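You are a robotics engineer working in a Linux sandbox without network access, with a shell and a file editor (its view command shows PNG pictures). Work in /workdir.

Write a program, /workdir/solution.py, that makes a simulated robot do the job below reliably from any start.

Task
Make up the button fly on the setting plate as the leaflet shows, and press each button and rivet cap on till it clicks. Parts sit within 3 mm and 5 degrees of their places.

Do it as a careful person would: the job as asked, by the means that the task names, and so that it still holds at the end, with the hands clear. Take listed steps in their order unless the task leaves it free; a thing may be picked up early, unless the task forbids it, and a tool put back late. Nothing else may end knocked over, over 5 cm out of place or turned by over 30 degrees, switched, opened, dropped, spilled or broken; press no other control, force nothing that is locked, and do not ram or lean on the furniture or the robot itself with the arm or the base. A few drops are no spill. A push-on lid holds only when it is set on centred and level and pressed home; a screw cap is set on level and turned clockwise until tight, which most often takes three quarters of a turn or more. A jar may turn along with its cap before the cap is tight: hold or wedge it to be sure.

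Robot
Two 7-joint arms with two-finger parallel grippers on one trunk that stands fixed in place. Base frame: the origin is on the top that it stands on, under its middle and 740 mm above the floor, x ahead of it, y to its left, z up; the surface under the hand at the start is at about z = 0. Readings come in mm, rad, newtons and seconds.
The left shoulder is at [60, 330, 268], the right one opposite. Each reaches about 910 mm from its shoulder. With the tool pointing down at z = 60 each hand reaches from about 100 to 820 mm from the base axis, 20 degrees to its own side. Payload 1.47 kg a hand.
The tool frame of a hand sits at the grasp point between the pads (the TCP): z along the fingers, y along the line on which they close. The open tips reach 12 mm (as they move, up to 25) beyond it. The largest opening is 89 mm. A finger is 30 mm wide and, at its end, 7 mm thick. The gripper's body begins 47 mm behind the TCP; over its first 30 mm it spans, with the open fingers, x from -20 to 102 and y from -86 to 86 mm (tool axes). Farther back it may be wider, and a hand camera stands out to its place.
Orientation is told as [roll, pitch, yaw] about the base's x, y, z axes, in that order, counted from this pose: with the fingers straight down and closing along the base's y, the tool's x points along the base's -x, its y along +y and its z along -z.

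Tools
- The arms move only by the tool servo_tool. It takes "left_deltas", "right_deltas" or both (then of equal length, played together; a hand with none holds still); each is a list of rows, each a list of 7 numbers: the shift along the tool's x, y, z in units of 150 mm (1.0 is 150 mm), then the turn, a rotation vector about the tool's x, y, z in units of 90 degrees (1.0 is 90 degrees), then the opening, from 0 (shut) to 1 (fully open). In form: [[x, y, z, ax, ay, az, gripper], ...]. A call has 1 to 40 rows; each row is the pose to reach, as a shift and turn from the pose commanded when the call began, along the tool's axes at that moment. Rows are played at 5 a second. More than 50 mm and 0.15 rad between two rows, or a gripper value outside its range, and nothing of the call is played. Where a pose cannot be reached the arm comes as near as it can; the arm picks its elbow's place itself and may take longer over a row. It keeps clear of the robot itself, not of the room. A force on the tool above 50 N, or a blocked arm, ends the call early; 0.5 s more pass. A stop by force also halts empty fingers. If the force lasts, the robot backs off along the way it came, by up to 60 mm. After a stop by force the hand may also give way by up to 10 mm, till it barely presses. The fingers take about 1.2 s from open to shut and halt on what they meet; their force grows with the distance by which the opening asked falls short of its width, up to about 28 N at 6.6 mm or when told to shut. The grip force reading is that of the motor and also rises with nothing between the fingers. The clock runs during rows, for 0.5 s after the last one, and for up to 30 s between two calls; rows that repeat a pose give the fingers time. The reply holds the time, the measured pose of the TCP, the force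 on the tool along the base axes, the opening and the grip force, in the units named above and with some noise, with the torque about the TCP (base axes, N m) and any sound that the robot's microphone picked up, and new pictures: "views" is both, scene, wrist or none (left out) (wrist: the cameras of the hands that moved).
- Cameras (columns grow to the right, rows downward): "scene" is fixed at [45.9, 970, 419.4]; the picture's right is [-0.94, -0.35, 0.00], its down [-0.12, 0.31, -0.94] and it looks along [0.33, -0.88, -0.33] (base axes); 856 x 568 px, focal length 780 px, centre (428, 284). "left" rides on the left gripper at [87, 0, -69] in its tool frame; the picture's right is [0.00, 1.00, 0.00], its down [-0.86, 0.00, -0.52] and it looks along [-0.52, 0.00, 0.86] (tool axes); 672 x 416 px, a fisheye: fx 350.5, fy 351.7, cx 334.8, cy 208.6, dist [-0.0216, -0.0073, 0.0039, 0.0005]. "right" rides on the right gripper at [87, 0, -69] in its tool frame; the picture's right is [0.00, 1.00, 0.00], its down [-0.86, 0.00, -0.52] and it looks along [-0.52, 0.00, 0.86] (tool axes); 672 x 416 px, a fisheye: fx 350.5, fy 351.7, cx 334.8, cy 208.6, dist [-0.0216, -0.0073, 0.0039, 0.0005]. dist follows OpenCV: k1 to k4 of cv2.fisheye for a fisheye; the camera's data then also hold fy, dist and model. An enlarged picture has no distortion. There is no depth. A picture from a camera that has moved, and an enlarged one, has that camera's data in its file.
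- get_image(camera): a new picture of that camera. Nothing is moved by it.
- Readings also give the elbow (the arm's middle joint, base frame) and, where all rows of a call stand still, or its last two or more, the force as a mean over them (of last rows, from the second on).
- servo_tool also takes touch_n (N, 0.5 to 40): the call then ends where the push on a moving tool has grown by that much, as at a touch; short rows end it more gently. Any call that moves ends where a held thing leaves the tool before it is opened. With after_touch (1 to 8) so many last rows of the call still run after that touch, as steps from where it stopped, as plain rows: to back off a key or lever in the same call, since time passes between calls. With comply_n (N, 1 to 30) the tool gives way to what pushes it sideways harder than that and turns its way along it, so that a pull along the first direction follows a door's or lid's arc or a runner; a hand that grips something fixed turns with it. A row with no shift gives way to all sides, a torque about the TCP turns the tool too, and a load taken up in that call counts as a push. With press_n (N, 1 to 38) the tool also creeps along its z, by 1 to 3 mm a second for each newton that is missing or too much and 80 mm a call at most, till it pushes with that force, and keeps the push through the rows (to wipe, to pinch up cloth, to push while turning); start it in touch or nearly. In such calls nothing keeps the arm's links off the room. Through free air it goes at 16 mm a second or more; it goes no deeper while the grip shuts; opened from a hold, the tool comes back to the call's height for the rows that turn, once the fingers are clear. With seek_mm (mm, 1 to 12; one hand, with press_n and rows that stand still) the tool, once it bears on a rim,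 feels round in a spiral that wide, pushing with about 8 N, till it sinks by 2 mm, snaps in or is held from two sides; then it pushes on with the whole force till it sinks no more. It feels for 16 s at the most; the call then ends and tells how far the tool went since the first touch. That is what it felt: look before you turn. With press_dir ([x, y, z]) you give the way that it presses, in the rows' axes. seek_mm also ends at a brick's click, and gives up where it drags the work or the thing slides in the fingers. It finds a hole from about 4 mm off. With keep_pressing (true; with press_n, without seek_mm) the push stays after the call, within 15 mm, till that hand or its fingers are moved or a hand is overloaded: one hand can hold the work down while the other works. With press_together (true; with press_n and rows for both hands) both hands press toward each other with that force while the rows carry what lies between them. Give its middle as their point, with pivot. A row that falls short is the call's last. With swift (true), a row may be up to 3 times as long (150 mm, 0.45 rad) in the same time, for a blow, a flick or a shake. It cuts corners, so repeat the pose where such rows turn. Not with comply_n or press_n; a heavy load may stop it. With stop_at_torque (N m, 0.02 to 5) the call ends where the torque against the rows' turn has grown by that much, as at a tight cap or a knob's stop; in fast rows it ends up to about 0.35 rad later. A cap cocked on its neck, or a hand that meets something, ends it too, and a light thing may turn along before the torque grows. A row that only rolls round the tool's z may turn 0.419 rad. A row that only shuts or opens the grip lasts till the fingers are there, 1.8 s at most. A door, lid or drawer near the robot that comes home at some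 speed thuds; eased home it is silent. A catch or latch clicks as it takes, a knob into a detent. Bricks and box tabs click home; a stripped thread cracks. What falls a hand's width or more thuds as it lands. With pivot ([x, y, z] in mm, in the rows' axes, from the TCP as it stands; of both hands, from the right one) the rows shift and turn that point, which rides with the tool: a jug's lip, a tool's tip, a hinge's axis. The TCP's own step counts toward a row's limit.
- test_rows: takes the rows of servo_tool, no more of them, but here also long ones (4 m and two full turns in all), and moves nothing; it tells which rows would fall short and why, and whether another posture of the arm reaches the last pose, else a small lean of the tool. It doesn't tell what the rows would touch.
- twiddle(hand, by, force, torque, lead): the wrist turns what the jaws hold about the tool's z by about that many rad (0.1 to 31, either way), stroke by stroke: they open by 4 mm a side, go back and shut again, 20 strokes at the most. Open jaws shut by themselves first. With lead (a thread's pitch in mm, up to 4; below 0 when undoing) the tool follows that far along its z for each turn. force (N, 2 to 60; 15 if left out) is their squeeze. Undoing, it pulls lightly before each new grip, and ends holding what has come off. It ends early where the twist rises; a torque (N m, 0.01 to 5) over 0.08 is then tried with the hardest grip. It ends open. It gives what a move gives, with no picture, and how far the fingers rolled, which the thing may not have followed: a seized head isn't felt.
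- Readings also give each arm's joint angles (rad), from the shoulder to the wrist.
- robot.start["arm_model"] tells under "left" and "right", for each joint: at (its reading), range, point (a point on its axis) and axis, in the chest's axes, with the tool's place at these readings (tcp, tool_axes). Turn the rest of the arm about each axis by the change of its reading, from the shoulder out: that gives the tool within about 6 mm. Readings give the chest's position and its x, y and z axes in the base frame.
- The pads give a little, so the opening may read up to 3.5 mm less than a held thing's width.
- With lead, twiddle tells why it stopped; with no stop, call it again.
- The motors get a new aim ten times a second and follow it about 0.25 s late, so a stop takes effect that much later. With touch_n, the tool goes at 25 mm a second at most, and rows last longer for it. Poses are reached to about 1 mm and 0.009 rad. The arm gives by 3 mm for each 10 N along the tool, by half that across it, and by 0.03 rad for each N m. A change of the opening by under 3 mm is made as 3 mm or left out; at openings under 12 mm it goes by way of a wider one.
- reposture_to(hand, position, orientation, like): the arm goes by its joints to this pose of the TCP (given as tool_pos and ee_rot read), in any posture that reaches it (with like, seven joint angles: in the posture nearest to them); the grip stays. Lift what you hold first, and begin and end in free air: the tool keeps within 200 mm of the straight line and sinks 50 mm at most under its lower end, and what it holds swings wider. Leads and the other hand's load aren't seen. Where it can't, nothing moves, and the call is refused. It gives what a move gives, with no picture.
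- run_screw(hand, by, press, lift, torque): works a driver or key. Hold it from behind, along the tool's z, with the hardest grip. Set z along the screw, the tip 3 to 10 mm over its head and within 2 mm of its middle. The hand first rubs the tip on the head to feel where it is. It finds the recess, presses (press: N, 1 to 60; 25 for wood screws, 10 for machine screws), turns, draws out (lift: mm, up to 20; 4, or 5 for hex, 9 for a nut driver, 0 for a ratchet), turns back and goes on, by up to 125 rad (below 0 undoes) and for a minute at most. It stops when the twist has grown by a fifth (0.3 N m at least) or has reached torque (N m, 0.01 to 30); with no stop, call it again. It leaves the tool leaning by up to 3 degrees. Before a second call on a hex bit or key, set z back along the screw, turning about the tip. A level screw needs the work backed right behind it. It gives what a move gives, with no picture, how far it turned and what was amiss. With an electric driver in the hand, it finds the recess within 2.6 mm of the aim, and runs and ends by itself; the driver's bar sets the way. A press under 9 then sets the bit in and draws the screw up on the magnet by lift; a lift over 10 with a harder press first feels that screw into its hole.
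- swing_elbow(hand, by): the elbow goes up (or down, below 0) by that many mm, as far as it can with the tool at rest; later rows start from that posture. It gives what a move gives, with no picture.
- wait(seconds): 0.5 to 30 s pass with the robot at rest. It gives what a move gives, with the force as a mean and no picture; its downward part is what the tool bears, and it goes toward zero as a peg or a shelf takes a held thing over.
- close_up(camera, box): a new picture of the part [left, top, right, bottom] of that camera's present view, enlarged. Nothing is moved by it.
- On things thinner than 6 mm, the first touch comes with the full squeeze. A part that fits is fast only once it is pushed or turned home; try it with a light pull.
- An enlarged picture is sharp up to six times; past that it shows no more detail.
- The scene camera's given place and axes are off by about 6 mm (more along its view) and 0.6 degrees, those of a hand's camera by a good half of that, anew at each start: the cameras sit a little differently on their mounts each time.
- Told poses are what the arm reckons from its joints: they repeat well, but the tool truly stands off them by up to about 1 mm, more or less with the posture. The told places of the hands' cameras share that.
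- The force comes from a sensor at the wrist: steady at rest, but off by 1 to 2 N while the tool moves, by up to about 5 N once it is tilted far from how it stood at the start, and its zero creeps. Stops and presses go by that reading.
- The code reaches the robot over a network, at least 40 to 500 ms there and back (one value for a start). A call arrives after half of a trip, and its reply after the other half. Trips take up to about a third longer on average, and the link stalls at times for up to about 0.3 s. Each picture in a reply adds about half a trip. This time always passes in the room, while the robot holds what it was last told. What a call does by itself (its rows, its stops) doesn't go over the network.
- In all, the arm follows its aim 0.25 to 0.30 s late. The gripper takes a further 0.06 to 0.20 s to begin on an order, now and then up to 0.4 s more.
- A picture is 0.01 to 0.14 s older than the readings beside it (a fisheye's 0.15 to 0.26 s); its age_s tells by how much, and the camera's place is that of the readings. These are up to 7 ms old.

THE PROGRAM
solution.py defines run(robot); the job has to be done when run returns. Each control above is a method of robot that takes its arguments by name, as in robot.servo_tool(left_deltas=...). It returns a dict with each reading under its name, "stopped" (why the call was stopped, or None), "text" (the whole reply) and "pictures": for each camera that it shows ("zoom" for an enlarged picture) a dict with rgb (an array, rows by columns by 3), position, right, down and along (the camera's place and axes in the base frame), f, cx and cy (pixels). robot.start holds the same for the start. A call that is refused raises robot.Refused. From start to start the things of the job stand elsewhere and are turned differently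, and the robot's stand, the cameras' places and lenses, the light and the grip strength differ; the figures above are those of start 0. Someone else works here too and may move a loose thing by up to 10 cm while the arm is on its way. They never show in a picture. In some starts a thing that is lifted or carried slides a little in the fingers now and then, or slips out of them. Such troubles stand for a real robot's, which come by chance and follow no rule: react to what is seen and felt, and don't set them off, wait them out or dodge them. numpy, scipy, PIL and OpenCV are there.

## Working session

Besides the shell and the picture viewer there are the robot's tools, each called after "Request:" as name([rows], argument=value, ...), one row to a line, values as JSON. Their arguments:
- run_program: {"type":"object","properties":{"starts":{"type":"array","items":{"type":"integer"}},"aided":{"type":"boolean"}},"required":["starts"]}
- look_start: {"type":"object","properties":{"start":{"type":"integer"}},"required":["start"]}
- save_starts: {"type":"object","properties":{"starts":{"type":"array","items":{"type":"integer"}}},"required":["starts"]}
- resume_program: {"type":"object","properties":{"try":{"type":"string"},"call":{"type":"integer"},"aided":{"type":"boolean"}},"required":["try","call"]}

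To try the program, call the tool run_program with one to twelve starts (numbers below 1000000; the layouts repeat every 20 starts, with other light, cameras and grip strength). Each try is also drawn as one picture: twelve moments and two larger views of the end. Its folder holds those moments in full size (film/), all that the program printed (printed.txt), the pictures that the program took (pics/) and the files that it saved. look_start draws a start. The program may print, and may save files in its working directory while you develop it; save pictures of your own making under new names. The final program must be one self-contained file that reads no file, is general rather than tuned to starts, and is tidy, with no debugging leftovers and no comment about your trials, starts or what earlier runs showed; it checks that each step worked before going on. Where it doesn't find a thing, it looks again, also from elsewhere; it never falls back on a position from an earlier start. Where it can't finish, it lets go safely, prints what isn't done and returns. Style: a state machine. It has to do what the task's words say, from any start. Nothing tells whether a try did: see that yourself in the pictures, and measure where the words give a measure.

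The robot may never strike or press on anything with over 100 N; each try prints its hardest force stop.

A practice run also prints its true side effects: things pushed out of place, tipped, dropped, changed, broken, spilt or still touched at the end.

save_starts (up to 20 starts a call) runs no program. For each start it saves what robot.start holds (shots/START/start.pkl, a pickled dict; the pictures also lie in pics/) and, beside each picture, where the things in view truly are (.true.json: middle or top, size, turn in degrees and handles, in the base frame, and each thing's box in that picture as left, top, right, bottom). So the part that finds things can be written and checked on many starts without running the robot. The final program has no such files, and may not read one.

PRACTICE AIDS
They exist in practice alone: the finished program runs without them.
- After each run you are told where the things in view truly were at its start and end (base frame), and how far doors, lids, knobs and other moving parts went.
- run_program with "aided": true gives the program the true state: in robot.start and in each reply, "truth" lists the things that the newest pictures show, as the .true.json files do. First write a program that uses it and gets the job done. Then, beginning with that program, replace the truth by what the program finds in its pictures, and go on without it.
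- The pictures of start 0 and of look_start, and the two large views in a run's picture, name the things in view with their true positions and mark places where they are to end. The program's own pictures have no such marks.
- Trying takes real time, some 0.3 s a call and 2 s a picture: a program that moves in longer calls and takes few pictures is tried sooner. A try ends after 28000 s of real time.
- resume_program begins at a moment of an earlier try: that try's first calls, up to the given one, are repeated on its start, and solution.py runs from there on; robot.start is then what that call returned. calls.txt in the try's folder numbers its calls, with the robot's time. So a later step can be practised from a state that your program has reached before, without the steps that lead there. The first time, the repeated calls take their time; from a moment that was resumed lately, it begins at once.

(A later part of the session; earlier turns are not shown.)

```bash
cd /workdir; cat dev/src/00_head.py dev/src/10_shapes.py dev/src/30_bench.py
```

```text
"""Make up the button fly on the setting plate.

The leaflet's order is: five tacks and two rivet posts into the plate's recesses, the denim over
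them, the leather patch over the posts, then five buttons and two caps pressed on till they click.

Everything is found in the hand cameras' pictures by fitting the parts' outlines to edges. A part
that has fallen over is stood up on a free spot first. `Job` is the state machine.
Lengths are in mm, angles in rad, forces in N; poses are 4 x 4 matrices in the base frame.
"""
import collections
import contextlib
import functools
import itertools

import cv2
import numpy as np
from scipy.optimize import least_squares
from scipy.sparse.csgraph import dijkstra
from scipy.spatial.transform import Rotation

UP = np.array([0.0, 0.0, 1.0])
DOWN = np.diag([-1.0, 1.0, -1.0, 1.0])  # the tool with its fingers straight down
DEGREE = np.pi / 180
inverse = np.linalg.inv


class Setback(Exception):
    """A step did not work; the job tidies up, looks again and goes on."""


class NoWay(Setback):
    """An arm cannot be brought to where it is wanted; nothing has come to harm."""


# --------------------------------------------------------------------------------------------
# Poses
# --------------------------------------------------------------------------------------------

def length(vectors):
    return np.linalg.norm(vectors, axis=-1)


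def unit(vectors):
    return vectors / (length(vectors)[..., None] + 1e-12)


def shift(offsets):
    offsets = np.asarray(offsets, float)
    poses = np.tile(np.eye(4), offsets.shape[:-1] + (1, 1))
    poses[..., :3, 3] = offsets
    return poses


def turn(axis, angles):
    poses = np.tile(np.eye(4), np.shape(angles) + (1, 1))
    i, j = {"x": (1, 2), "y": (2, 0), "z": (0, 1)}[axis]
    poses[..., i, i] = poses[..., j, j] = np.cos(angles)
    poses[..., j, i], poses[..., i, j] = np.sin(angles), -np.sin(angles)
    return poses


def apply(poses, points):
    """The points carried by one pose, or a list of points carried by each of many poses."""
    origin = poses[:3, 3] if poses.ndim == 2 else poses[..., None, :3, 3]
    return np.asarray(points) @ np.swapaxes(poses[..., :3, :3], -1, -2) + origin


def lowest(poses, points):
    return apply(poses, points)[..., 2].min(axis=-1)


def raised(pose, height):
    return shift(height * UP) @ pose


def nudged(pose, offset, rotation, pivot):
    """The pose turned about a pivot by a rotation vector, then shifted."""
    motion = np.eye(4)
    motion[:3, :3] = Rotation.from_rotvec(rotation).as_matrix()
    return shift(pivot + offset) @ motion @ shift(-pivot) @ pose


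def rotation_between(first, second):
    """The rotation vector, in base axes, that takes the first pose's axes to the second's."""
    return Rotation.from_matrix(second[:3, :3] @ first[:3, :3].T).as_rotvec()


def along(axis):
    """A pose with this z axis and a level y axis."""
    return turn("z", np.arctan2(axis[1], axis[0])) @ turn("y", np.arccos(np.clip(axis[2], -1, 1)))


def tilt_of(poses):
    return np.arccos(np.clip(poses[..., 2, 2], -1, 1))


def yaw_of(pose):
    return np.arctan2(pose[1, 0], pose[0, 0])


def full_turn(count):
    return np.arange(count) * 2 * np.pi / count


def circle(count):
    angles = full_turn(count)
    return np.stack([np.cos(angles), np.sin(angles), np.zeros(count)], axis=1)


def grid(xs, ys, z=0.0):
    return np.stack(np.broadcast_arrays(np.asarray(xs, float)[:, None], ys, z), axis=-1)


def spread(half, step):
    count = int(round(half / step))
    return np.arange(-count, count + 1) * step


# --------------------------------------------------------------------------------------------
# The shapes of the things
# --------------------------------------------------------------------------------------------

class Turned:
    """A small metal part, round about its z axis, with its origin in its underside.

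    pieces: convex profiles as (height, radius); marks: circles that show as creases;
    bands: (height, width) where the fingers can hold it; steady: the tilt from which it still
    falls upright; bite: how far the fingertips go past the first band when it is fitted.
    """

    def __init__(self, name, metal, pieces, marks=(), bands=(), steady=0.0, bite=0.0):
        self.name, self.metal, self.marks, self.bands = name, metal, marks, bands
        self.steady, self.bite = steady, bite
        self.pieces = [np.array(piece, float) for piece in pieces]
        self.height, self.radius = np.vstack(self.pieces).max(axis=0)
        self.middle = UP * self.height / 2
        self.cloud = np.vstack([h * UP + r * circle(24) for h, r in np.vstack(self.pieces)])

    def outline(self, pose, eye):
        """Points, tangents and weights (1 on the silhouette) of the edges that the eye sees."""
        sight = unit(apply(inverse(pose), eye) - self.middle)
        points, tangents, weights = self._edges(2 * int(np.arccos(sight[2]) / DEGREE / 2) + 1)
        facing = pose @ turn("z", np.arctan2(sight[1], sight[0]))
        return apply(facing, points), tangents @ facing[:3, :3].T, weights

    @functools.lru_cache(maxsize=None)
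    def _edges(self, degrees):
        across, side, sight = turn("y", degrees * DEGREE)[:3, :3].T
        points, tangents = [], []
        for piece in self.pieces:
            cloud = np.vstack([h * UP + r * circle(72) for h, r in piece])
            flat = np.stack([cloud @ across, cloud @ side], axis=1)
            hull = cv2.convexHull(flat.astype(np.float32), returnPoints=False)[:, 0]
            hull = np.append(hull, hull[0])
            run = np.append(0, np.cumsum(length(np.diff(flat[hull], axis=0))))
            stops = np.arange(0.3, run[-1], 0.6)
            points.append(np.stack([np.interp(stops, run, c) for c in cloud[hull].T], axis=1))
            tangents.append(np.diff(cloud[hull], axis=0)[np.searchsorted(run, stops) - 1])
        on_hulls = sum(map(len, points))
        for h, r in self.marks:
            spokes = circle(int(10 * r))
            points.append(h * UP + r * spokes)
            tangents.append(np.cross(UP, spokes))
        points, tangents = np.vstack(points), np.vstack(tangents)
        depths = spread(20, 0.25)
        rays = points[:, None] + depths[:, None] * sight
        within = np.zeros(rays.shape[:2], bool)
        for piece in self.pieces:
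            radius = np.interp(rays[..., 2], piece[:, 0], piece[:, 1], left=0, right=0)
            within |= (length(rays[..., :2]) < radius - 0.1) & (abs(depths) > 0.3)
        shown = ~within[:, depths > 0].any(axis=1)
        doubled = length(np.cross(points[:, None] - points, sight)) < 0.35
        shown &= ~(np.tril(doubled, -1) & shown).any(axis=1)
        weights = np.where(within.any(axis=1), 0.8, 1.0)
        weights[on_hulls:] = 0.5
        return points[shown], tangents[shown], weights[shown]


class Flat:
    """A flat thing with its origin in its top face.

    corners: its outline, anticlockwise; frame: a closed line printed on it;
    holes, radii: the circles that show round each hole.
    """

    def __init__(self, name, thickness, corners, frame=(), holes=(), radii=(), rimmed=True):
        self.name, self.thickness, self.radii = name, thickness, radii
        self.corners = np.array([(x, y, 0.0) for x, y in corners])
        self.holes = np.array([(x, y, 0.0) for x, y in holes])
        self.cloud = np.vstack([self.corners, self.corners - thickness * UP])
        self.low, self.high = self.cloud.min(axis=0), self.cloud.max(axis=0)
        self.middle = (self.low + self.high) / 2 * (1, 1, 0)
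        self.radius = length(self.high - self.middle)
        lines = [self._line(self.corners)] if rimmed else []
        lines += [self._line(np.array([(x, y, 0.0) for x, y in frame]))] if frame else []
        for hole, circles in zip(self.holes, radii):
            lines += [(hole + r * circle(36), np.cross(UP, circle(36))) for r in circles]
        self.points, self.tangents = (np.vstack(a) for a in zip(*lines))
        self.rim = np.arange(len(lines[0][0]) if rimmed else 0)

    @staticmethod
    def _line(corners):
        sides = np.roll(corners, -1, axis=0) - corners
        counts = np.ceil(length(sides) / min(5, length(sides).sum() / 100)).astype(int)
        points = [corner + side * (np.arange(count)[:, None] + 0.5) / count
                  for corner, side, count in zip(corners, sides, counts)]
        return np.vstack(points), np.repeat(unit(sides), counts, axis=0)

    def outline(self, pose, eye):
        """Points, tangents and weights of the edges that show from the eye."""
        sight = apply(inverse(pose), eye) - self.points[self.rim]
        facing = self.rim[(np.cross(self.tangents[self.rim], UP) * sight).sum(axis=1) > 0]
        points = self.points.copy()
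        points[facing] -= self.thickness * UP
        return apply(pose, points), self.tangents @ pose[:3, :3].T, np.ones(len(points))


def oblong(x0, x1, y0, y1):
    return [(x0, y0), (x1, y0), (x1, y1), (x0, y1)]


TACK = Turned("tack", "steel", [[(0, 6), (1.5, 6)], [(1.5, 1.5), (9.3, 1.5), (12, 0.35)]],
              marks=[(0, 6), (1.5, 6)],
              bands=[(6.5, 3), (0.75, 12)], steady=45 * DEGREE, bite=2.5)
POST = Turned("rivet post", "copper", [[(0, 5), (1.5, 5)], [(1.5, 1.5), (11.2, 1.5), (14, 0.3)]],
              marks=[(0, 5), (1.5, 5)],
              bands=[(6.5, 3), (0.75, 10)], steady=35 * DEGREE, bite=2.5)
BUTTON = Turned("button", "brass",
                [[(0, 4.75), (6, 4.75)], [(6, 8.2), (7.2, 9.5), (10, 9.5), (10.6, 8.7)]],
                marks=[(0, 4.75), (0, 2.7), (10, 9.5), (10.6, 8.7), (10.6, 7.45), (10.6, 2.8)],
                bands=[(8.5, 19), (0.6, 9.5)], steady=18 * DEGREE, bite=4.5)
CAP = Turned("rivet cap", "copper",
             [[(0, 5.9), (3, 5.55)], [(3, 5.55), (3.4, 6), (6.2, 6), (7, 5.2)]],
             marks=[(0, 5.9), (0, 2.7), (6.2, 6), (7, 5.2), (7, 3.95), (7, 2.75)],
             bands=[(4.5, 12), (2, 12)], steady=35 * DEGREE, bite=2.7)

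ROW = [(0, -38.0 * k) for k in range(5)]
PAIR = [(-45.0, 0), (-87.0, 0)]
BARE_SPOT = (-66, -133, 0)  # on the plate, well away from its recesses and edges
RECESS = 2.0
PLATE = Flat("setting plate", 12, oblong(-115, 34, -185, 34), holes=ROW + PAIR,
             radii=[(8.3, 9.5)] * 5 + [(7.3, 8.5)] * 2, rimmed=False)
DENIM = Flat("denim", 4, [(-21, -175), (21, -175), (21, 21), (-112, 21), (-112, -21), (-21, -21)],
             holes=ROW + PAIR, radii=[(2.8, 3.7)] * 7)
PATCH = Flat("leather patch", 3, oblong(-34, 34, -17, 17), holes=[(-21, 0), (21, 0)],
             radii=[(2.6,)] * 2)
MAT = Flat("mat", 9, oblong(-150, 150, -338, 338), frame=oblong(-147, 147, -335, 335))
LEAFLET = Flat("leaflet", 3, oblong(0, 300, -210, 210))
FINGERTIPS = Flat("shut fingertips", 0, oblong(0, 14, -6.1, 6.1))
LEAFLET_SLOPE = 60 * DEGREE
PLATE_TOP = MAT.thickness + PLATE.thickness
SMALL = (TACK, POST, BUTTON, CAP)
PINS = (TACK, POST)
SHAFTS = {pin: Turned(pin.name, pin.metal, pin.pieces[1:]) for pin in PINS}


# --------------------------------------------------------------------------------------------
# What stands where
# --------------------------------------------------------------------------------------------

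class Block:
    """A box between two corners of a frame, with its upright edges rounded."""

    def __init__(self, frame, low, high, rounding=0.0):
        low, high = np.array(low, float), np.array(high, float)
        self.to_own = inverse(frame @ shift((low + high) / 2))
        self.half, self.rounding = (high - low) / 2, rounding

    def distance(self, points):
        beyond = abs(apply(self.to_own, points)) - self.half
        x, y, z = beyond[..., 0] + self.rounding, beyond[..., 1] + self.rounding, beyond[..., 2]
        return self._joined(self._joined(x, y) - self.rounding, z)

    @staticmethod
    def _joined(a, b):
        return np.where((a > 0) & (b > 0), np.sqrt(a * a + b * b), np.maximum(a, b))

    def hides(self, eye, points):
        start = apply(self.to_own, points)
        way = apply(self.to_own, eye) - start + 1e-9
        first, second = (-self.half - start) / way, (self.half - start) / way
        enter = np.minimum(first, second).max(axis=-1)
        leave = np.maximum(first, second).min(axis=-1)
        crossed = (enter < leave) & (leave > 0) & (enter < 1)
        if not self.rounding or not crossed.any():
            return crossed
        nearest = -(start * way)[..., :2].sum(axis=-1) / (way ** 2)[..., :2].sum(axis=-1)
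        nearest = np.clip(nearest, np.maximum(enter, 0), np.minimum(leave, 1))
        return crossed & (self.distance(points + nearest[..., None] * (eye - points)) < 0.01)


def pillar(frame, radius, bottom, top):
    return Block(frame, (-radius, -radius, bottom), (radius, radius, top), radius)


class Solids:
    def __init__(self, blocks):
        self.blocks = list(blocks)

    def distance(self, points):
        return functools.reduce(np.minimum, (block.distance(points) for block in self.blocks))

    def hide(self, eye, points):
        points = points + 1.5 * unit(eye - points)
        return np.any([block.hides(eye, points) for block in self.blocks], axis=0)

    def near(self, point, reach):
        return Solids(block for block in self.blocks if block.distance(point) < reach)


class Part:
    """A thing of the job: its pose, and the views that this rests on."""

    def __init__(self, shape, pose, views=()):
        self.shape, self.pose, self.views = shape, pose, list(views)

    @property
    def middle(self):
        return apply(self.pose, self.shape.middle)

    def blocks(self):
        if self.shape is DENIM:
            return [Block(self.pose, (-21, -175, -4), (21, 21, 0)),
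                    Block(self.pose, (-112, -21, -4), (21, 21, 0))]
        if self.shape in SMALL:
            return [pillar(self.pose, piece[:, 1].max(), piece[0, 0], piece[-1, 0])
                    for piece in self.shape.pieces]
        prop = 150 * UP * (self.shape is LEAFLET)
        return [Block(self.pose, self.shape.low - prop, self.shape.high)]


# The wooden rests on which the denim and the patch are laid out, as x and y spans under them.
RESTS = {DENIM: [(-25, 25, -92, -84), (-25, 25, -3, 5), (-109, -59, -8, 0)],
         PATCH: [(-18, -11, -24, 24), (11, 18, -24, 24)]}
REST_TOPS = {DENIM: MAT.thickness + 14, PATCH: MAT.thickness + 12}
FAR = 2000.0


class Bench:
    """The table, the robot's stand, and everything that has been found on the table."""

    def __init__(self, shoulders):
        base = np.eye(4)
        self.stand = [pillar(base, 20, 0, FAR), pillar(base, 48, 0, 60),
                      Block(base, (-110, -32, 45), (88, 32, 105))]
        for x, y, z in shoulders:
            self.stand += [pillar(shift((x, y, 0)), 66, 0, 14), pillar(shift((x, y, 0)), 48, 0, z)]
        self.fixed = self.stand + [Block(base, (-FAR, -FAR, -FAR), (FAR, FAR, 0))]
        # The arms keep within these bounds, where the room's walls may stand.
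        self.bounds = [Block(base, (-FAR, -FAR, 0), (FAR, shoulders[:, 1].min() - 160, FAR)),
                       Block(base, (670, -FAR, 0), (FAR, FAR, FAR))]
        self.plate = self.mat = self.leaflet = None
        self.rests, self.loose, self.fitted = [], [], []
        self.homes = {}  # where the denim and the patch were first found

    def furniture(self):
        found = [thing for thing in (self.plate, self.mat, self.leaflet) if thing]
        return self.fixed + self.rests + [block for thing in found for block in thing.blocks()]

    def blocks(self, without=None):
        parts = [part for part in self.loose + self.fitted if part is not without]
        return self.furniture() + self.bounds + [b for part in parts for b in part.blocks()]

    def supports(self, without=None):
        """All that a small part can lie on or be hidden by."""
        flat = [part for part in self.loose + self.fitted
                if part.shape not in SMALL and part is not without]
        return Solids(self.furniture() + [block for part in flat for block in part.blocks()])

    def level_at(self, points):
        """The height of the surface at these points."""
        heights = np.arange(0, 30.5, 0.5)
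        column = np.asarray(points)[..., None, :] * (1, 1, 0) + (heights[:, None] - 0.25) * UP
        level = Solids(block for block in self.supports().blocks if abs(block.to_own[2, 2]) > 0.9)
        return ((level.distance(column) < 0) * heights).max(axis=-1)

    def hit(self, view, point):
        """Where a small part would be that shows at this point."""
        line = view.at_height(point, np.arange(36, 4, -1)[:, None])
        return line[(self.supports().distance(line - 5.5 * UP) < 0).argmax()]

    def add(self, part):
        self.loose.append(part)
        shape = part.shape
        if shape in RESTS and shape not in self.homes:
            self.homes[shape] = part.pose
            self.rests += [Block(part.pose, (x0, y0, -20), (x1, y1, -shape.thickness))
                           for x0, x1, y0, y1 in RESTS[shape]]
```

```bash
cd /workdir; cat dev/src/20_vision.py dev/src/40_arm.py
```

```text
# --------------------------------------------------------------------------------------------
# Seeing
# --------------------------------------------------------------------------------------------

def pixels_of(lens, rays):
    """Where rays in a camera's own axes (right, down, along) show in its picture."""
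    if lens.get("model") == "fisheye":
        off_axis = length(rays[..., :2]) + 1e-9
        angle = np.arctan2(off_axis, rays[..., 2])
        scale = angle * np.polyval(np.append(1, lens["dist"])[::-1], angle ** 2) / off_axis
    else:
        scale = 1 / np.maximum(rays[..., 2], 1e-3)
    focal = (lens["f"], lens.get("fy") or lens["f"])
    return rays[..., :2] * scale[..., None] * focal + (lens["cx"], lens["cy"])


class View:
    """A picture, the camera's pose, and the solids that may hide things in it.

    Colours are kept as logarithms (brightness, red over green, green over blue), so that
    differences between them do not depend on the light.
    """

    def __init__(self, picture, camera, screens):
        self.lens = {key: picture.get(key) for key in ("model", "dist", "f", "fy", "cx", "cy")}
        self.camera, self.eye, self.screens = camera, camera[:3, 3], screens
        red, green, blue = np.log(np.asarray(picture["rgb"], np.float32) + 14).transpose(2, 0, 1)
        self.colours = np.dstack([(red + green + blue) / 3, red - green, green - blue])

    def pixels(self, points):
        return pixels_of(self.lens, apply(inverse(self.camera), points))

    def grain(self, point):
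        """The size of a pixel at this point."""
        return length(point - self.eye) / self.lens["f"]

    def at_height(self, point, height):
        """Where the line of sight to a point passes this height."""
        return point + (self.eye - point) * (height - point[2]) / (self.eye - point)[2]

    def frames(self, points, margin=2):
        """Whether the points fall in the picture, short of a fisheye's dark corners."""
        pixels = self.pixels(points)
        size = np.array(self.colours.shape[1::-1])
        return (((pixels >= margin) & (pixels < size - margin)).all(axis=-1)
                & (unit(points - self.eye) @ self.camera[:3, 2] > 0.55))

    def sees(self, points, margin=2):
        return self.frames(points, margin) & ~self.screens.hide(self.eye, points)

    def sample(self, points, blur):
        """The colours at a two-dimensional array of points, blurred by so many pixels."""
        pixels = self.pixels(points).astype(np.float32)
        size = np.array(self.colours.shape[1::-1])
        low = np.clip(pixels.min(axis=(0, 1)) - 3 * blur - 1, 0, size - 2).astype(int)
        high = np.clip(pixels.max(axis=(0, 1)) + 3 * blur + 2, low + 2, size).astype(int)
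        crop = cv2.GaussianBlur(self.colours[low[1]:high[1], low[0]:high[0]], (0, 0), blur)
        return cv2.remap(crop, pixels - low.astype(np.float32), None, cv2.INTER_LINEAR,
                         borderMode=cv2.BORDER_REPLICATE)

    def erase(self, points, margin):
        """Paint over the thing that these points span with the colour of its surroundings."""
        outside = np.ones(self.colours.shape[:2], np.uint8)
        cv2.fillConvexPoly(outside, cv2.convexHull(np.int32(self.pixels(points) + 0.5)), 0)
        apart = cv2.distanceTransform(outside, cv2.DIST_L2, 3) * self.grain(points[0])
        self.colours[apart < margin] = np.median(self.colours[abs(apart - margin - 5) < 5], axis=0)

    def edge_field(self, points):
        """On a square grid of points: how clear an edge is (0 to 1) and, as the complex
        number's angle, twice the angle at which it runs."""
        middle = points.mean(axis=(0, 1))
        stride = length(points[1, 0] - points[0, 0]) / self.grain(middle)
        first, second = np.gradient(self.sample(points, max(0.6, stride / 2)), axis=(0, 1))
        energy = (first ** 2 + second ** 2).sum(axis=2) + (0.03 * min(1, stride)) ** 2
        return (-((first + 1j * second) ** 2).sum(axis=2) / energy).astype(np.complex64)

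    def edge_gaps(self, points, normals, window):
        """How far along its normal each point is from an edge nearby that runs the same way,
        and how sure that is."""
        grain = self.grain(points.mean(axis=0))
        blur = max(0.7, 0.07 / grain, window / grain / 6)
        step = blur * grain * 0.7
        offsets = spread(3 * window + 2 * step, step)
        lines = points[:, None] + offsets[:, None] * normals[:, None]
        aside = 1.5 * step * unit(np.cross(normals, points - self.eye))[:, None]
        left, right = np.split(self.sample(np.vstack([lines + aside, lines - aside]), blur), 2)
        colours = (left + right) / 2
        slope = length(colours[:, 2:] - colours[:, :-2])
        before, here, after = slope[:, :-2], slope[:, 1:-1], slope[:, 2:]
        bend = np.minimum(before - 2 * here + after, -1e-6)
        gaps = offsets[2:-2] + step * np.clip((before - after) / (2 * bend), -1, 1)
        askew = length(left - right)[:, 2:-2] / (here + 1e-6)
        peaks = (here > before) & (here >= after)
        near = np.exp(-0.5 * (gaps / window) ** 2 - 2 * askew ** 2) * peaks
        votes = (near * here) ** 2
        gap = (votes * gaps).sum(axis=1) / (votes.sum(axis=1) + 1e-12)
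        faint = 0.012 + 2 * np.quantile(slope, 0.25)
        return gap, (near * here ** 2 / (here ** 2 + min(faint, 0.04) ** 2)).max(axis=1)


class Match:
    """A fitted pose, the share of the outline found in the last view, and the weight of all
    the outline that was found less that of the outline that was missed."""

    def __init__(self, shape, pose, share, evidence):
        self.shape, self.pose, self.share, self.evidence = shape, pose, share, evidence
        self.middle = apply(pose, shape.middle)


def fit(shape, pose, views, slack, capture, axes=np.eye(3), slips=()):
    """Draw a shape's outline onto the edges in the views, from up to `capture` mm away.

    slack: how far the pose may be off along and about each of the axes;
    slips: how each earlier view shows it shifted against the last one, which gives the pose.
    """
    errors = np.append(np.zeros(6), slips)
    prior = np.diag(np.append(slack, np.ones(len(errors) - 6)) ** -2.0)
    for window in np.append(np.geomspace(capture, 0.2, 7), [0.2] * 3):
        pivot = apply(pose, shape.middle)
        matrix, vector, evidence = prior.copy(), -prior @ errors, 0.0
        for k, view in enumerate(views):
            own = slice(6 + 3 * k, 9 + 3 * k)
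            offset = np.zeros(3) if k == len(views) - 1 else errors[own]
            points, tangents, weights = shape.outline(pose, view.eye)
            seen = view.sees(points + offset)
            if seen.sum() < 6:
                share = 0.0
                continue
            points, weights = points[seen], weights[seen]
            normals = unit(np.cross(points - view.eye, tangents[seen]))
            width = max(window, view.grain(pivot))
            gaps, trust = view.edge_gaps(points + offset, normals, width)
            rows = np.zeros((len(points), len(errors)))
            rows[:, :3], rows[:, 3:6] = normals @ axes, np.cross(points - pivot, normals) @ axes
            if k < len(views) - 1:
                rows[:, own] = normals
            weighted = rows.T * (weights * trust / width ** 2)
            matrix += weighted @ rows
            vector += weighted @ gaps
            share = weights @ trust / weights.sum()
            evidence += weights @ (trust - 0.4) / len(views)
        change = np.linalg.solve(matrix, vector)
        errors += change
        pose = nudged(pose, axes @ change[:3], axes @ change[3:6], pivot)
    return Match(shape, pose, share, evidence)


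def stoutest(matches):
    return max(matches, key=lambda match: match.evidence)


def fit_among(shape, poses, view, slack, capture, axes=np.eye(3)):
    """The best of the fits that begin at these poses."""
    return stoutest(fit(shape, pose, [view], slack, capture, axes) for pose in poses)


def clarity(shape, pose, view):
    """How much of a small part's silhouette shows as an edge; what is hidden counts as poor."""
    points, tangents, weights = shape.outline(pose, view.eye)
    points, tangents = points[weights == 1], tangents[weights == 1]
    _, trust = view.edge_gaps(points, unit(np.cross(points - view.eye, tangents)), 0.45)
    return np.where(view.sees(points), trust, 0.4).mean()


def directions(count):
    """So many directions spread evenly over the sphere."""
    z, angle = np.linspace(1, -1, count), np.arange(count) * np.pi * (3 - np.sqrt(5))
    radius = np.sqrt(1 - z ** 2)
    return np.stack([radius * np.cos(angle), radius * np.sin(angle), z], axis=1)


def guess_turned(shape, axes, point, views, level):
    """The likeliest poses of a small part near a point, resting on a surface at this level,
    each with the slips of the earlier views."""
    step, span = 0.5, 26
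    ticks = spread(span * step + 12, step)
    fields = []
    for view in views:
        plane = along(unit(view.eye - point))[:3, :2]
        field = view.edge_field(point + grid(ticks, ticks)[..., :2] @ plane.T)
        windows = np.lib.stride_tricks.sliding_window_view(field, (2 * span + 1,) * 2)
        fields.append((view.eye, plane, windows))
    around, guesses = grid(spread(8, step), spread(8, step)), []
    leeway = (length(grid(spread(2, step), spread(2, step))) < 2.1).astype(np.uint8)
    for axis in axes:
        pose = shift(point) @ along(axis) @ shift(-shape.middle)
        offsets, scores = around + UP * (level - lowest(pose, shape.cloud)), []
        for eye, plane, windows in fields:
            points, tangents, weights = shape.outline(pose, eye)
            cells = np.rint((points - point) @ plane / step).astype(int) + len(windows) // 2
            kernel = (unit(tangents @ plane) @ (1, -1j)) ** 2 * weights / np.sqrt(weights.sum())
            match = np.tensordot(kernel.astype(np.complex64), windows[tuple(cells.T)], 1).real
            places = np.clip(np.rint(offsets @ plane / step).astype(int), -span, span) + span
            scores.append(match[places[..., 0], places[..., 1]])
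        total = scores.pop() + sum(cv2.dilate(score, leeway) for score in scores)
        best = offsets[total == total.max()][0]
        near = length(offsets - best) < 2.1
        slips = [offsets[near][score[near].argmax()] - best for score in scores]
        guesses.append((total.max(), shift(best) @ pose, slips))
    unlike = []
    for _, pose, slips in sorted(guesses, key=lambda guess: -guess[0]):
        if all(pose[:3, 2] @ other[:3, 2] < 0.93 for other, _ in unlike):
            unlike.append((pose, slips))
    return unlike[:5]


def guess_holed(shape, point, half, view):
    """The level pose, at the point's height, in which a flat thing's holes show best."""
    step = 0.7
    points = point + grid(spread(half, step), spread(half, step))
    field = view.edge_field(points)
    spokes = grid(spread(12, step), spread(12, step)) @ (1, 1j, 0)
    ring = sum(np.exp(-((abs(spokes) - radius) / step) ** 2) for radius in shape.radii[0])
    kernel = (-np.exp(2j * np.angle(spokes)) * ring / ring.sum()).astype(np.complex64)
    match = cv2.filter2D(field.real, -1, kernel.real) + cv2.filter2D(field.imag, -1, kernel.imag)
    peaks = match == cv2.dilate(match, np.ones((15, 15)))
    centres = points[peaks][np.argsort(-match[peaks])[:12]]
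    poses = (shift(centres)[:, None, None] @ turn("z", full_turn(360))[:, None]
             @ shift(-shape.holes)).reshape(-1, 4, 4)
    cells = np.rint((apply(poses, shape.holes) - points[0, 0])[..., :2] / step).astype(int)
    cells = np.clip(cells, 0, len(points) - 1)
    lenient = match + cv2.dilate(match, np.ones((7, 7)))
    return poses[lenient[cells[..., 0], cells[..., 1]].sum(axis=1).argmax()]


def clearest(shape, poses, view):
    """Of these poses of a large thing, the one in which its outline shows best."""
    points, normals = shape.points[shape.rim], np.cross(shape.tangents[shape.rim], UP)
    inside, outside = (view.sample(apply(poses, points + way * normals), 1) for way in (-1.5, 1.5))
    contrast = np.minimum(length(inside - outside), 0.25) * view.frames(apply(poses, points))
    return poses[contrast.sum(axis=1).argmax()]


def line_kernel(angle, size):
    kernel = np.zeros((size, size), np.uint8)
    reach = np.rint(size // 2 * np.array([np.cos(angle), np.sin(angle)])).astype(int)
    return cv2.line(kernel, (size // 2 - reach).tolist(), (size // 2 + reach).tolist(), 1)


def find_spots(view, points):
    """Small compact marks on a 1 mm grid of points, as (strength, point)."""
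    colours = view.sample(points, 0.9)
    kernels = [line_kernel(angle, 31) for angle in full_turn(12) / 2]
    standing_out = np.zeros_like(colours)
    for signed in (colours, -colours):
        ground = np.max([cv2.morphologyEx(signed, cv2.MORPH_OPEN, k) for k in kernels], axis=0)
        standing_out += signed - ground
    strength = cv2.GaussianBlur(length(standing_out), (0, 0), 3)
    strength -= cv2.GaussianBlur(np.minimum(strength, 2 * np.median(strength)), (0, 0), 15)
    peaks = (strength == cv2.dilate(strength, np.ones((15, 15)))) & (strength > 0.05)
    return list(zip(strength[peaks], points[peaks]))


def metal_at(view, point):
    """What a small part at this point is made of, by its colour against its surroundings."""
    offsets = grid(spread(24, 0.5), spread(24, 0.5))
    colours = view.sample(point + offsets, 1.5)
    colours -= np.median(colours[length(offsets) > 14], axis=0)
    _, red, yellow = colours[length(offsets) < 8].T
    if np.mean((yellow > 0.5) & (yellow > 1.8 * red)) > 0.25:
        return "brass"
    return "copper" if np.mean((red > 0.4) & (red > yellow)) > 0.06 else "steel"


def find_swatches(view, points, shape):
    """The middles of the areas, on a 1 mm grid, that have the denim's or the patch's colour."""
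    usual = np.median(view.colours[::4, ::4], axis=(0, 1))
    light, red, yellow = (view.sample(points, 1.5) - usual).transpose(2, 0, 1)
    if shape is DENIM:
        mask = (yellow < -0.3) & (light < -0.3)
    else:
        mask = (red > 0.28) & (red > 0.7 * yellow)
    mask = cv2.morphologyEx(mask.astype(np.uint8), cv2.MORPH_CLOSE, np.ones((9, 9)))
    mask = cv2.morphologyEx(mask, cv2.MORPH_OPEN, np.ones((19, 19)))
    count, labels = cv2.connectedComponents(mask)
    middles = [points[labels == label].mean(axis=0) for label in range(1, count)]
    return [middle for middle in middles if view.sees(middle + 12 * UP, margin=12)]


# --------------------------------------------------------------------------------------------
# The arms
# --------------------------------------------------------------------------------------------

FULL_OPENING = 89.0
FINGER_HALF = 15.0
FINGER_THICKNESS = 7.0
TOUCH = 2.0


def finger_reach(opening):
    """How far the fingertips stand out beyond the TCP; they swing on 55 mm links."""
    return np.sqrt(55.0 ** 2 - (opening / 2 - 8.5) ** 2) - 30.0


TIP_FACE = shift((FINGER_HALF, 0, finger_reach(0) - 1.25)) @ turn("y", np.pi / 2)  # as it shows


def finger_points(shut, opening):
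    """Points, in the tool frame, on the space that the fingertips sweep between two openings."""
    outline = [(x, 0) for x in np.linspace(-FINGER_HALF, FINGER_HALF, 11)]
    outline += itertools.product((-FINGER_HALF, 0, FINGER_HALF), (2, 4.5, 7, 10, 15))
    faces = [(shut / 2, shut), ((shut + opening) / 4 + FINGER_THICKNESS / 2, shut),
             (opening / 2 + FINGER_THICKNESS, opening)]
    return np.array([(x, side * y, finger_reach(width) - back)
                     for x, back in outline for y, width in faces for side in (-1, 1)])


def hand_balls(opening):
    """Centres and radii, in the tool frame, of balls that cover the hand above its fingertips."""
    tip, gap = finger_reach(opening), opening / 2
    half = [(8, gap + 7, tip - 25, 8), (-8, gap + 7, tip - 25, 8), (8, gap + 9, tip - 41, 9),
            (-8, gap + 9, tip - 41, 9), (0, gap + 22, tip - 62, 19), (0, 30, -75, 26),
            (0, 16, -108, 39), (-47, 9, -95, 10), (-47, 9, -108, 10), (-47, 9, -121, 10),
            (0, 42, -170, 14)]
    balls = np.array([(x, side * y, z, r) for x, y, z, r in half for side in (-1, 1)]
                     + [(93, 0, -87, 23), (65, 0, -110, 16)])
    return balls[:, :3], balls[:, 3]


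def hand_screens(pose, opening):
    """The blocks with which the hand hides things from its own camera."""
    tip, gap = finger_reach(opening), opening / 2 - 0.25
    sizes = [(FINGER_HALF + 0.4, 8, 0.4), (FINGER_HALF + 1, 15, -16), (22, 50, -46)]
    return [Block(pose @ turn("z", side), (-x, gap, -200), (x, gap + thickness, tip + end))
            for x, thickness, end in sizes for side in (0, np.pi)]


class Chain:
    """An arm's joints and links. It solves for postures with the elbow upright."""

    RADII = np.array([54, 52, 50, 52, 54, 54, 48, 50, 46, 38, 44, 44, 46, 42, 41])
    ELBOW, WRIST = 4, 12  # the first ball of the forearm, and of the wrist

    def __init__(self, model, chest):
        self.at, self.limits = np.array(model["at"]), np.array(model["range"])
        self.points = apply(chest, model["point"])
        self.axes = unit(np.array(model["axis"]) @ chest[:3, :3].T)
        self.tool = shift(model["tcp"])
        self.tool[:3, :3] = np.array(model["tool_axes"]).T
        self.tool = chest @ self.tool
        self.shoulder = self.points[1]

    def forward(self, joints):
        """For rows of joint angles: the tool's poses, and a point and the axis of each joint."""
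        carried = np.tile(np.eye(4), (len(joints), 1, 1))
        points, axes = [], []
        for angles, point, axis in zip((joints - self.at).T, self.points, self.axes):
            points.append(carried[:, :3, :3] @ point + carried[:, :3, 3])
            axes.append(carried[:, :3, :3] @ axis)
            frame = shift(point) @ along(axis)
            carried = carried @ frame @ turn("z", angles) @ inverse(frame)
        return carried @ self.tool, np.stack(points, axis=1), np.stack(axes, axis=1)

    def solve(self, goals):
        """Joint angles for these tool poses, and whether each is within the arm's range."""
        way = goals[:, :3, 3] - 150 * goals[:, :3, 2] - self.shoulder
        joints = np.tile([0, 0.2, 0, 2.1, 0, 0.85, 0], (len(goals), 1))
        joints[:, 0] = np.arctan2(way[:, 1], way[:, 0]) * np.sign(self.axes[0, 2])
        used = [0, 1, 3, 4, 5]
        for _ in range(16):
            tools, points, axes = self.forward(joints)
            tcp, pointing = tools[:, None, :3, 3], tools[:, None, :3, 2]
            rates = np.concatenate([np.cross(axes, tcp - points) / 300, np.cross(axes, pointing)],
                                   axis=2)[:, used]
            error = np.hstack([(goals - tools)[:, :3, 3] / 300, (goals - tools)[:, :3, 2]])
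            change = np.linalg.solve(rates @ rates.transpose(0, 2, 1) + 1e-3 * np.eye(5),
                                     rates @ error[..., None])[..., 0]
            joints[:, used] += change / np.maximum(1, 2.5 * abs(change).max(axis=1))[:, None]
        wanted = (tools[:, :3, :2] * goals[:, :3, :1]).sum(axis=1)
        roll_sense = np.sign(self.axes[6] @ self.tool[:3, 2])
        joints[:, 6] = np.arctan2(wanted[:, 1], wanted[:, 0]) * roll_sense
        within = (joints > self.limits[:, 0] + 0.14) & (joints < self.limits[:, 1] - 0.14)
        return joints, within.all(axis=1) & (length(error) < 0.004) & (joints[:, 3] > 0.7)

    def balls(self, joints):
        """The tool's poses, and the centres of balls (RADII) that cover the links."""
        tools, points, axes = self.forward(joints)
        shoulder, top, elbow, wrist, flange = (points[:, k] for k in (1, 2, 3, 4, 6))
        out = axes * np.sign(self.shoulder[1])  # the housings bulge to the side
        upper, tool = unit(top - shoulder), tools[:, :3, 2]
        fore = axes[:, 4] * np.sign((axes[:, 4] * (wrist - elbow)).sum(axis=1))[:, None]
        return tools, np.stack([
            shoulder, shoulder - 75 * out[:, 1], shoulder + 90 * upper - 65 * out[:, 1],
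            shoulder + 180 * upper, elbow, elbow + 80 * out[:, 3],
            wrist - 250 * fore + 65 * out[:, 3], wrist - 180 * fore,
            wrist - 120 * fore + 20 * out[:, 5], wrist - 60 * fore + 65 * out[:, 5],
            wrist + 60 * out[:, 5], wrist, flange - 105 * tool, flange - 50 * tool, flange], axis=1)

    def blocks(self, joints):
        return [pillar(shift(centre), radius, -radius, radius)
                for centre, radius in zip(self.balls(joints[None])[1][0], self.RADII)]


def told_camera(picture):
    pose = shift(picture["position"])
    axes = np.array([picture["right"], picture["down"], picture["along"]]).T
    pose[:3, :3] = Rotation.from_matrix(axes).as_matrix()
    return pose


class Arm:
    """One arm: its readings, its moves and its camera.

    `aim` is the best guess of the pose last commanded, from which rows are counted.
    `bias` carries the arm's own readings into the frame that both arms share.
    """

    def __init__(self, robot, side):
        self.robot, self.side = robot, side
        chest = shift(robot.start["chest position"])
        chest[:3, :3] = np.array(robot.start["chest axes"]).T
        self.chain = Chain(robot.start["arm_model"][side], chest)
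        self.bias, self.load = np.zeros(3), np.zeros((0, 3))
        self.clicked = self.parked = False
        self._read(robot.start)
        self.aim, self.opening = self.pose, min(self.width, FULL_OPENING)
        self.lens = robot.start["pictures"][side]
        self.mount = self.told_mount = inverse(self.pose) @ told_camera(self.lens)

    def _read(self, reply):
        def reading(name):
            return np.array(reply[f"{self.side}_{name}"], float)

        self.pose = shift(reading("tool_pos") + self.bias)
        self.pose[:3, :3] = Rotation.from_euler("xyz", reading("ee_rot")).as_matrix() @ DOWN[:3, :3]
        self.joints, self.force = reading("joint angles"), reading("contact_force")
        self.width = float(reading("width"))
        sounds = " ".join(line for line in reply["text"].splitlines() if "heard" in line)
        self.clicked = self.clicked or "snap" in sounds or "click" in sounds

    def correct(self, offset):
        """Shift the frame in which this arm's readings are taken."""
        self.bias = self.bias + offset
        self.pose, self.aim = shift(offset) @ self.pose, shift(offset) @ self.aim

    def _call(self, control, **arguments):
        try:
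            return getattr(self.robot, control)(**arguments)
        except self.robot.Refused as refusal:
            raise NoWay(f"{control} was refused: {refusal}") from refusal

    def move(self, *legs, opening=None, hold=0, touch=None, trim=0.3):
        """Go straight through the legs, each (pose, mm a row). Tells whether a touch ended it.

        trim: the share of this move's miss that the next one makes up for; 0 for a hand under load.
        """
        self.opening = self.opening if opening is None else opening
        poses, start = [], self.aim
        for goal, step in legs:
            way, rotation = (goal - start)[:3, 3], rotation_between(start, goal)
            count = int(np.ceil(max(length(way) / step, length(rotation) / 0.1, 1)))
            poses += [nudged(start, way * k / count, rotation * k / count, start[:3, 3])
                      for k in range(1, count + 1)]
            start = goal
        rows = [np.r_[relative[:3, 3] / 150, rotation_between(np.eye(4), relative) / (np.pi / 2),
                      self.opening / FULL_OPENING].tolist()
                for relative in inverse(self.aim) @ np.array(poses + [start] * hold or [start])]
        reply = self._call("servo_tool", **{f"{self.side}_deltas": rows},
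                           **({"touch_n": touch} if touch else {}))
        self._read(reply)
        stopped = reply["stopped"] or ""
        miss = (self.pose - start)[:3, 3]
        if stopped or (length(miss) > 4 and trim):
            self.aim = self.pose
            if touch and "as much as was asked" in stopped:
                return True
            raise Setback(stopped or f"the {self.side} hand fell short")
        twist = rotation_between(start, self.pose)
        self.aim = nudged(start, trim * miss, trim * twist, start[:3, 3])
        return False

    def descend(self, pose, halts, step, end):
        """Come down on a pose till something is touched, halting at these heights to steer."""
        for height in halts:
            if self.move((raised(pose, height), 3), touch=TOUCH, trim=0.7):
                return
        self.move((raised(pose, halts[-1] - step), 1), (raised(pose, end), step), touch=TOUCH)

    def swing(self, goal, joints):
        """Go by the joints to this pose, in the posture given."""
        angles = Rotation.from_matrix((goal @ DOWN)[:3, :3]).as_euler("xyz")
        self.parked = False
        reply = self._call("reposture_to", hand=self.side, like=joints.tolist(),
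                           position=(goal[:3, 3] - self.bias).tolist(), orientation=angles.tolist())
        self._read(reply)
        self.aim = goal
        if reply["stopped"] or length((self.pose - goal)[:3, 3]) > 5:
            self.aim = self.pose
            raise Setback(reply["stopped"] or f"the {self.side} arm fell short")

    def rest(self):
        """Let the arm come to rest, and read it again."""
        self._read(self._call("wait", seconds=0.5))

    def shot(self, points=None, margin=0.0):
        """A picture, whole or enlarged round the points, with the tool's pose as it was read."""
        if points is None:
            picture = self._call("get_image", camera=self.side)["pictures"][self.side]
        else:
            rays = apply(inverse(self.pose @ self.mount), np.reshape(points, (-1, 3)))
            pixels = pixels_of(self.lens, rays)
            pad = 1.1 * margin * self.lens["f"] / length(rays).min()
            size = np.array(self.lens["rgb"].shape[1::-1])
            span = np.clip(np.ptp(pixels, axis=0) + 2 * pad, 112, size)
            corner = np.clip((pixels.min(axis=0) + pixels.max(axis=0) - span) / 2, 0, size - span)
            box = np.r_[corner, corner + span].astype(int).tolist()
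            picture = self._call("close_up", camera=self.side, box=box)["pictures"]["zoom"]
        tool = told_camera(picture) @ inverse(self.told_mount)  # finer than the angles read
        tool[:3, 3] = self.pose[:3, 3] - self.bias
        self.pose = shift(self.bias) @ tool
        return picture, tool, self.joints, self.width

    def view(self, shot, screens):
        picture, tool, joints, width = shot
        tool = shift(self.bias) @ tool
        return View(picture, tool @ self.mount,
                    Solids(screens + hand_screens(tool, width) + self.chain.blocks(joints)))
```

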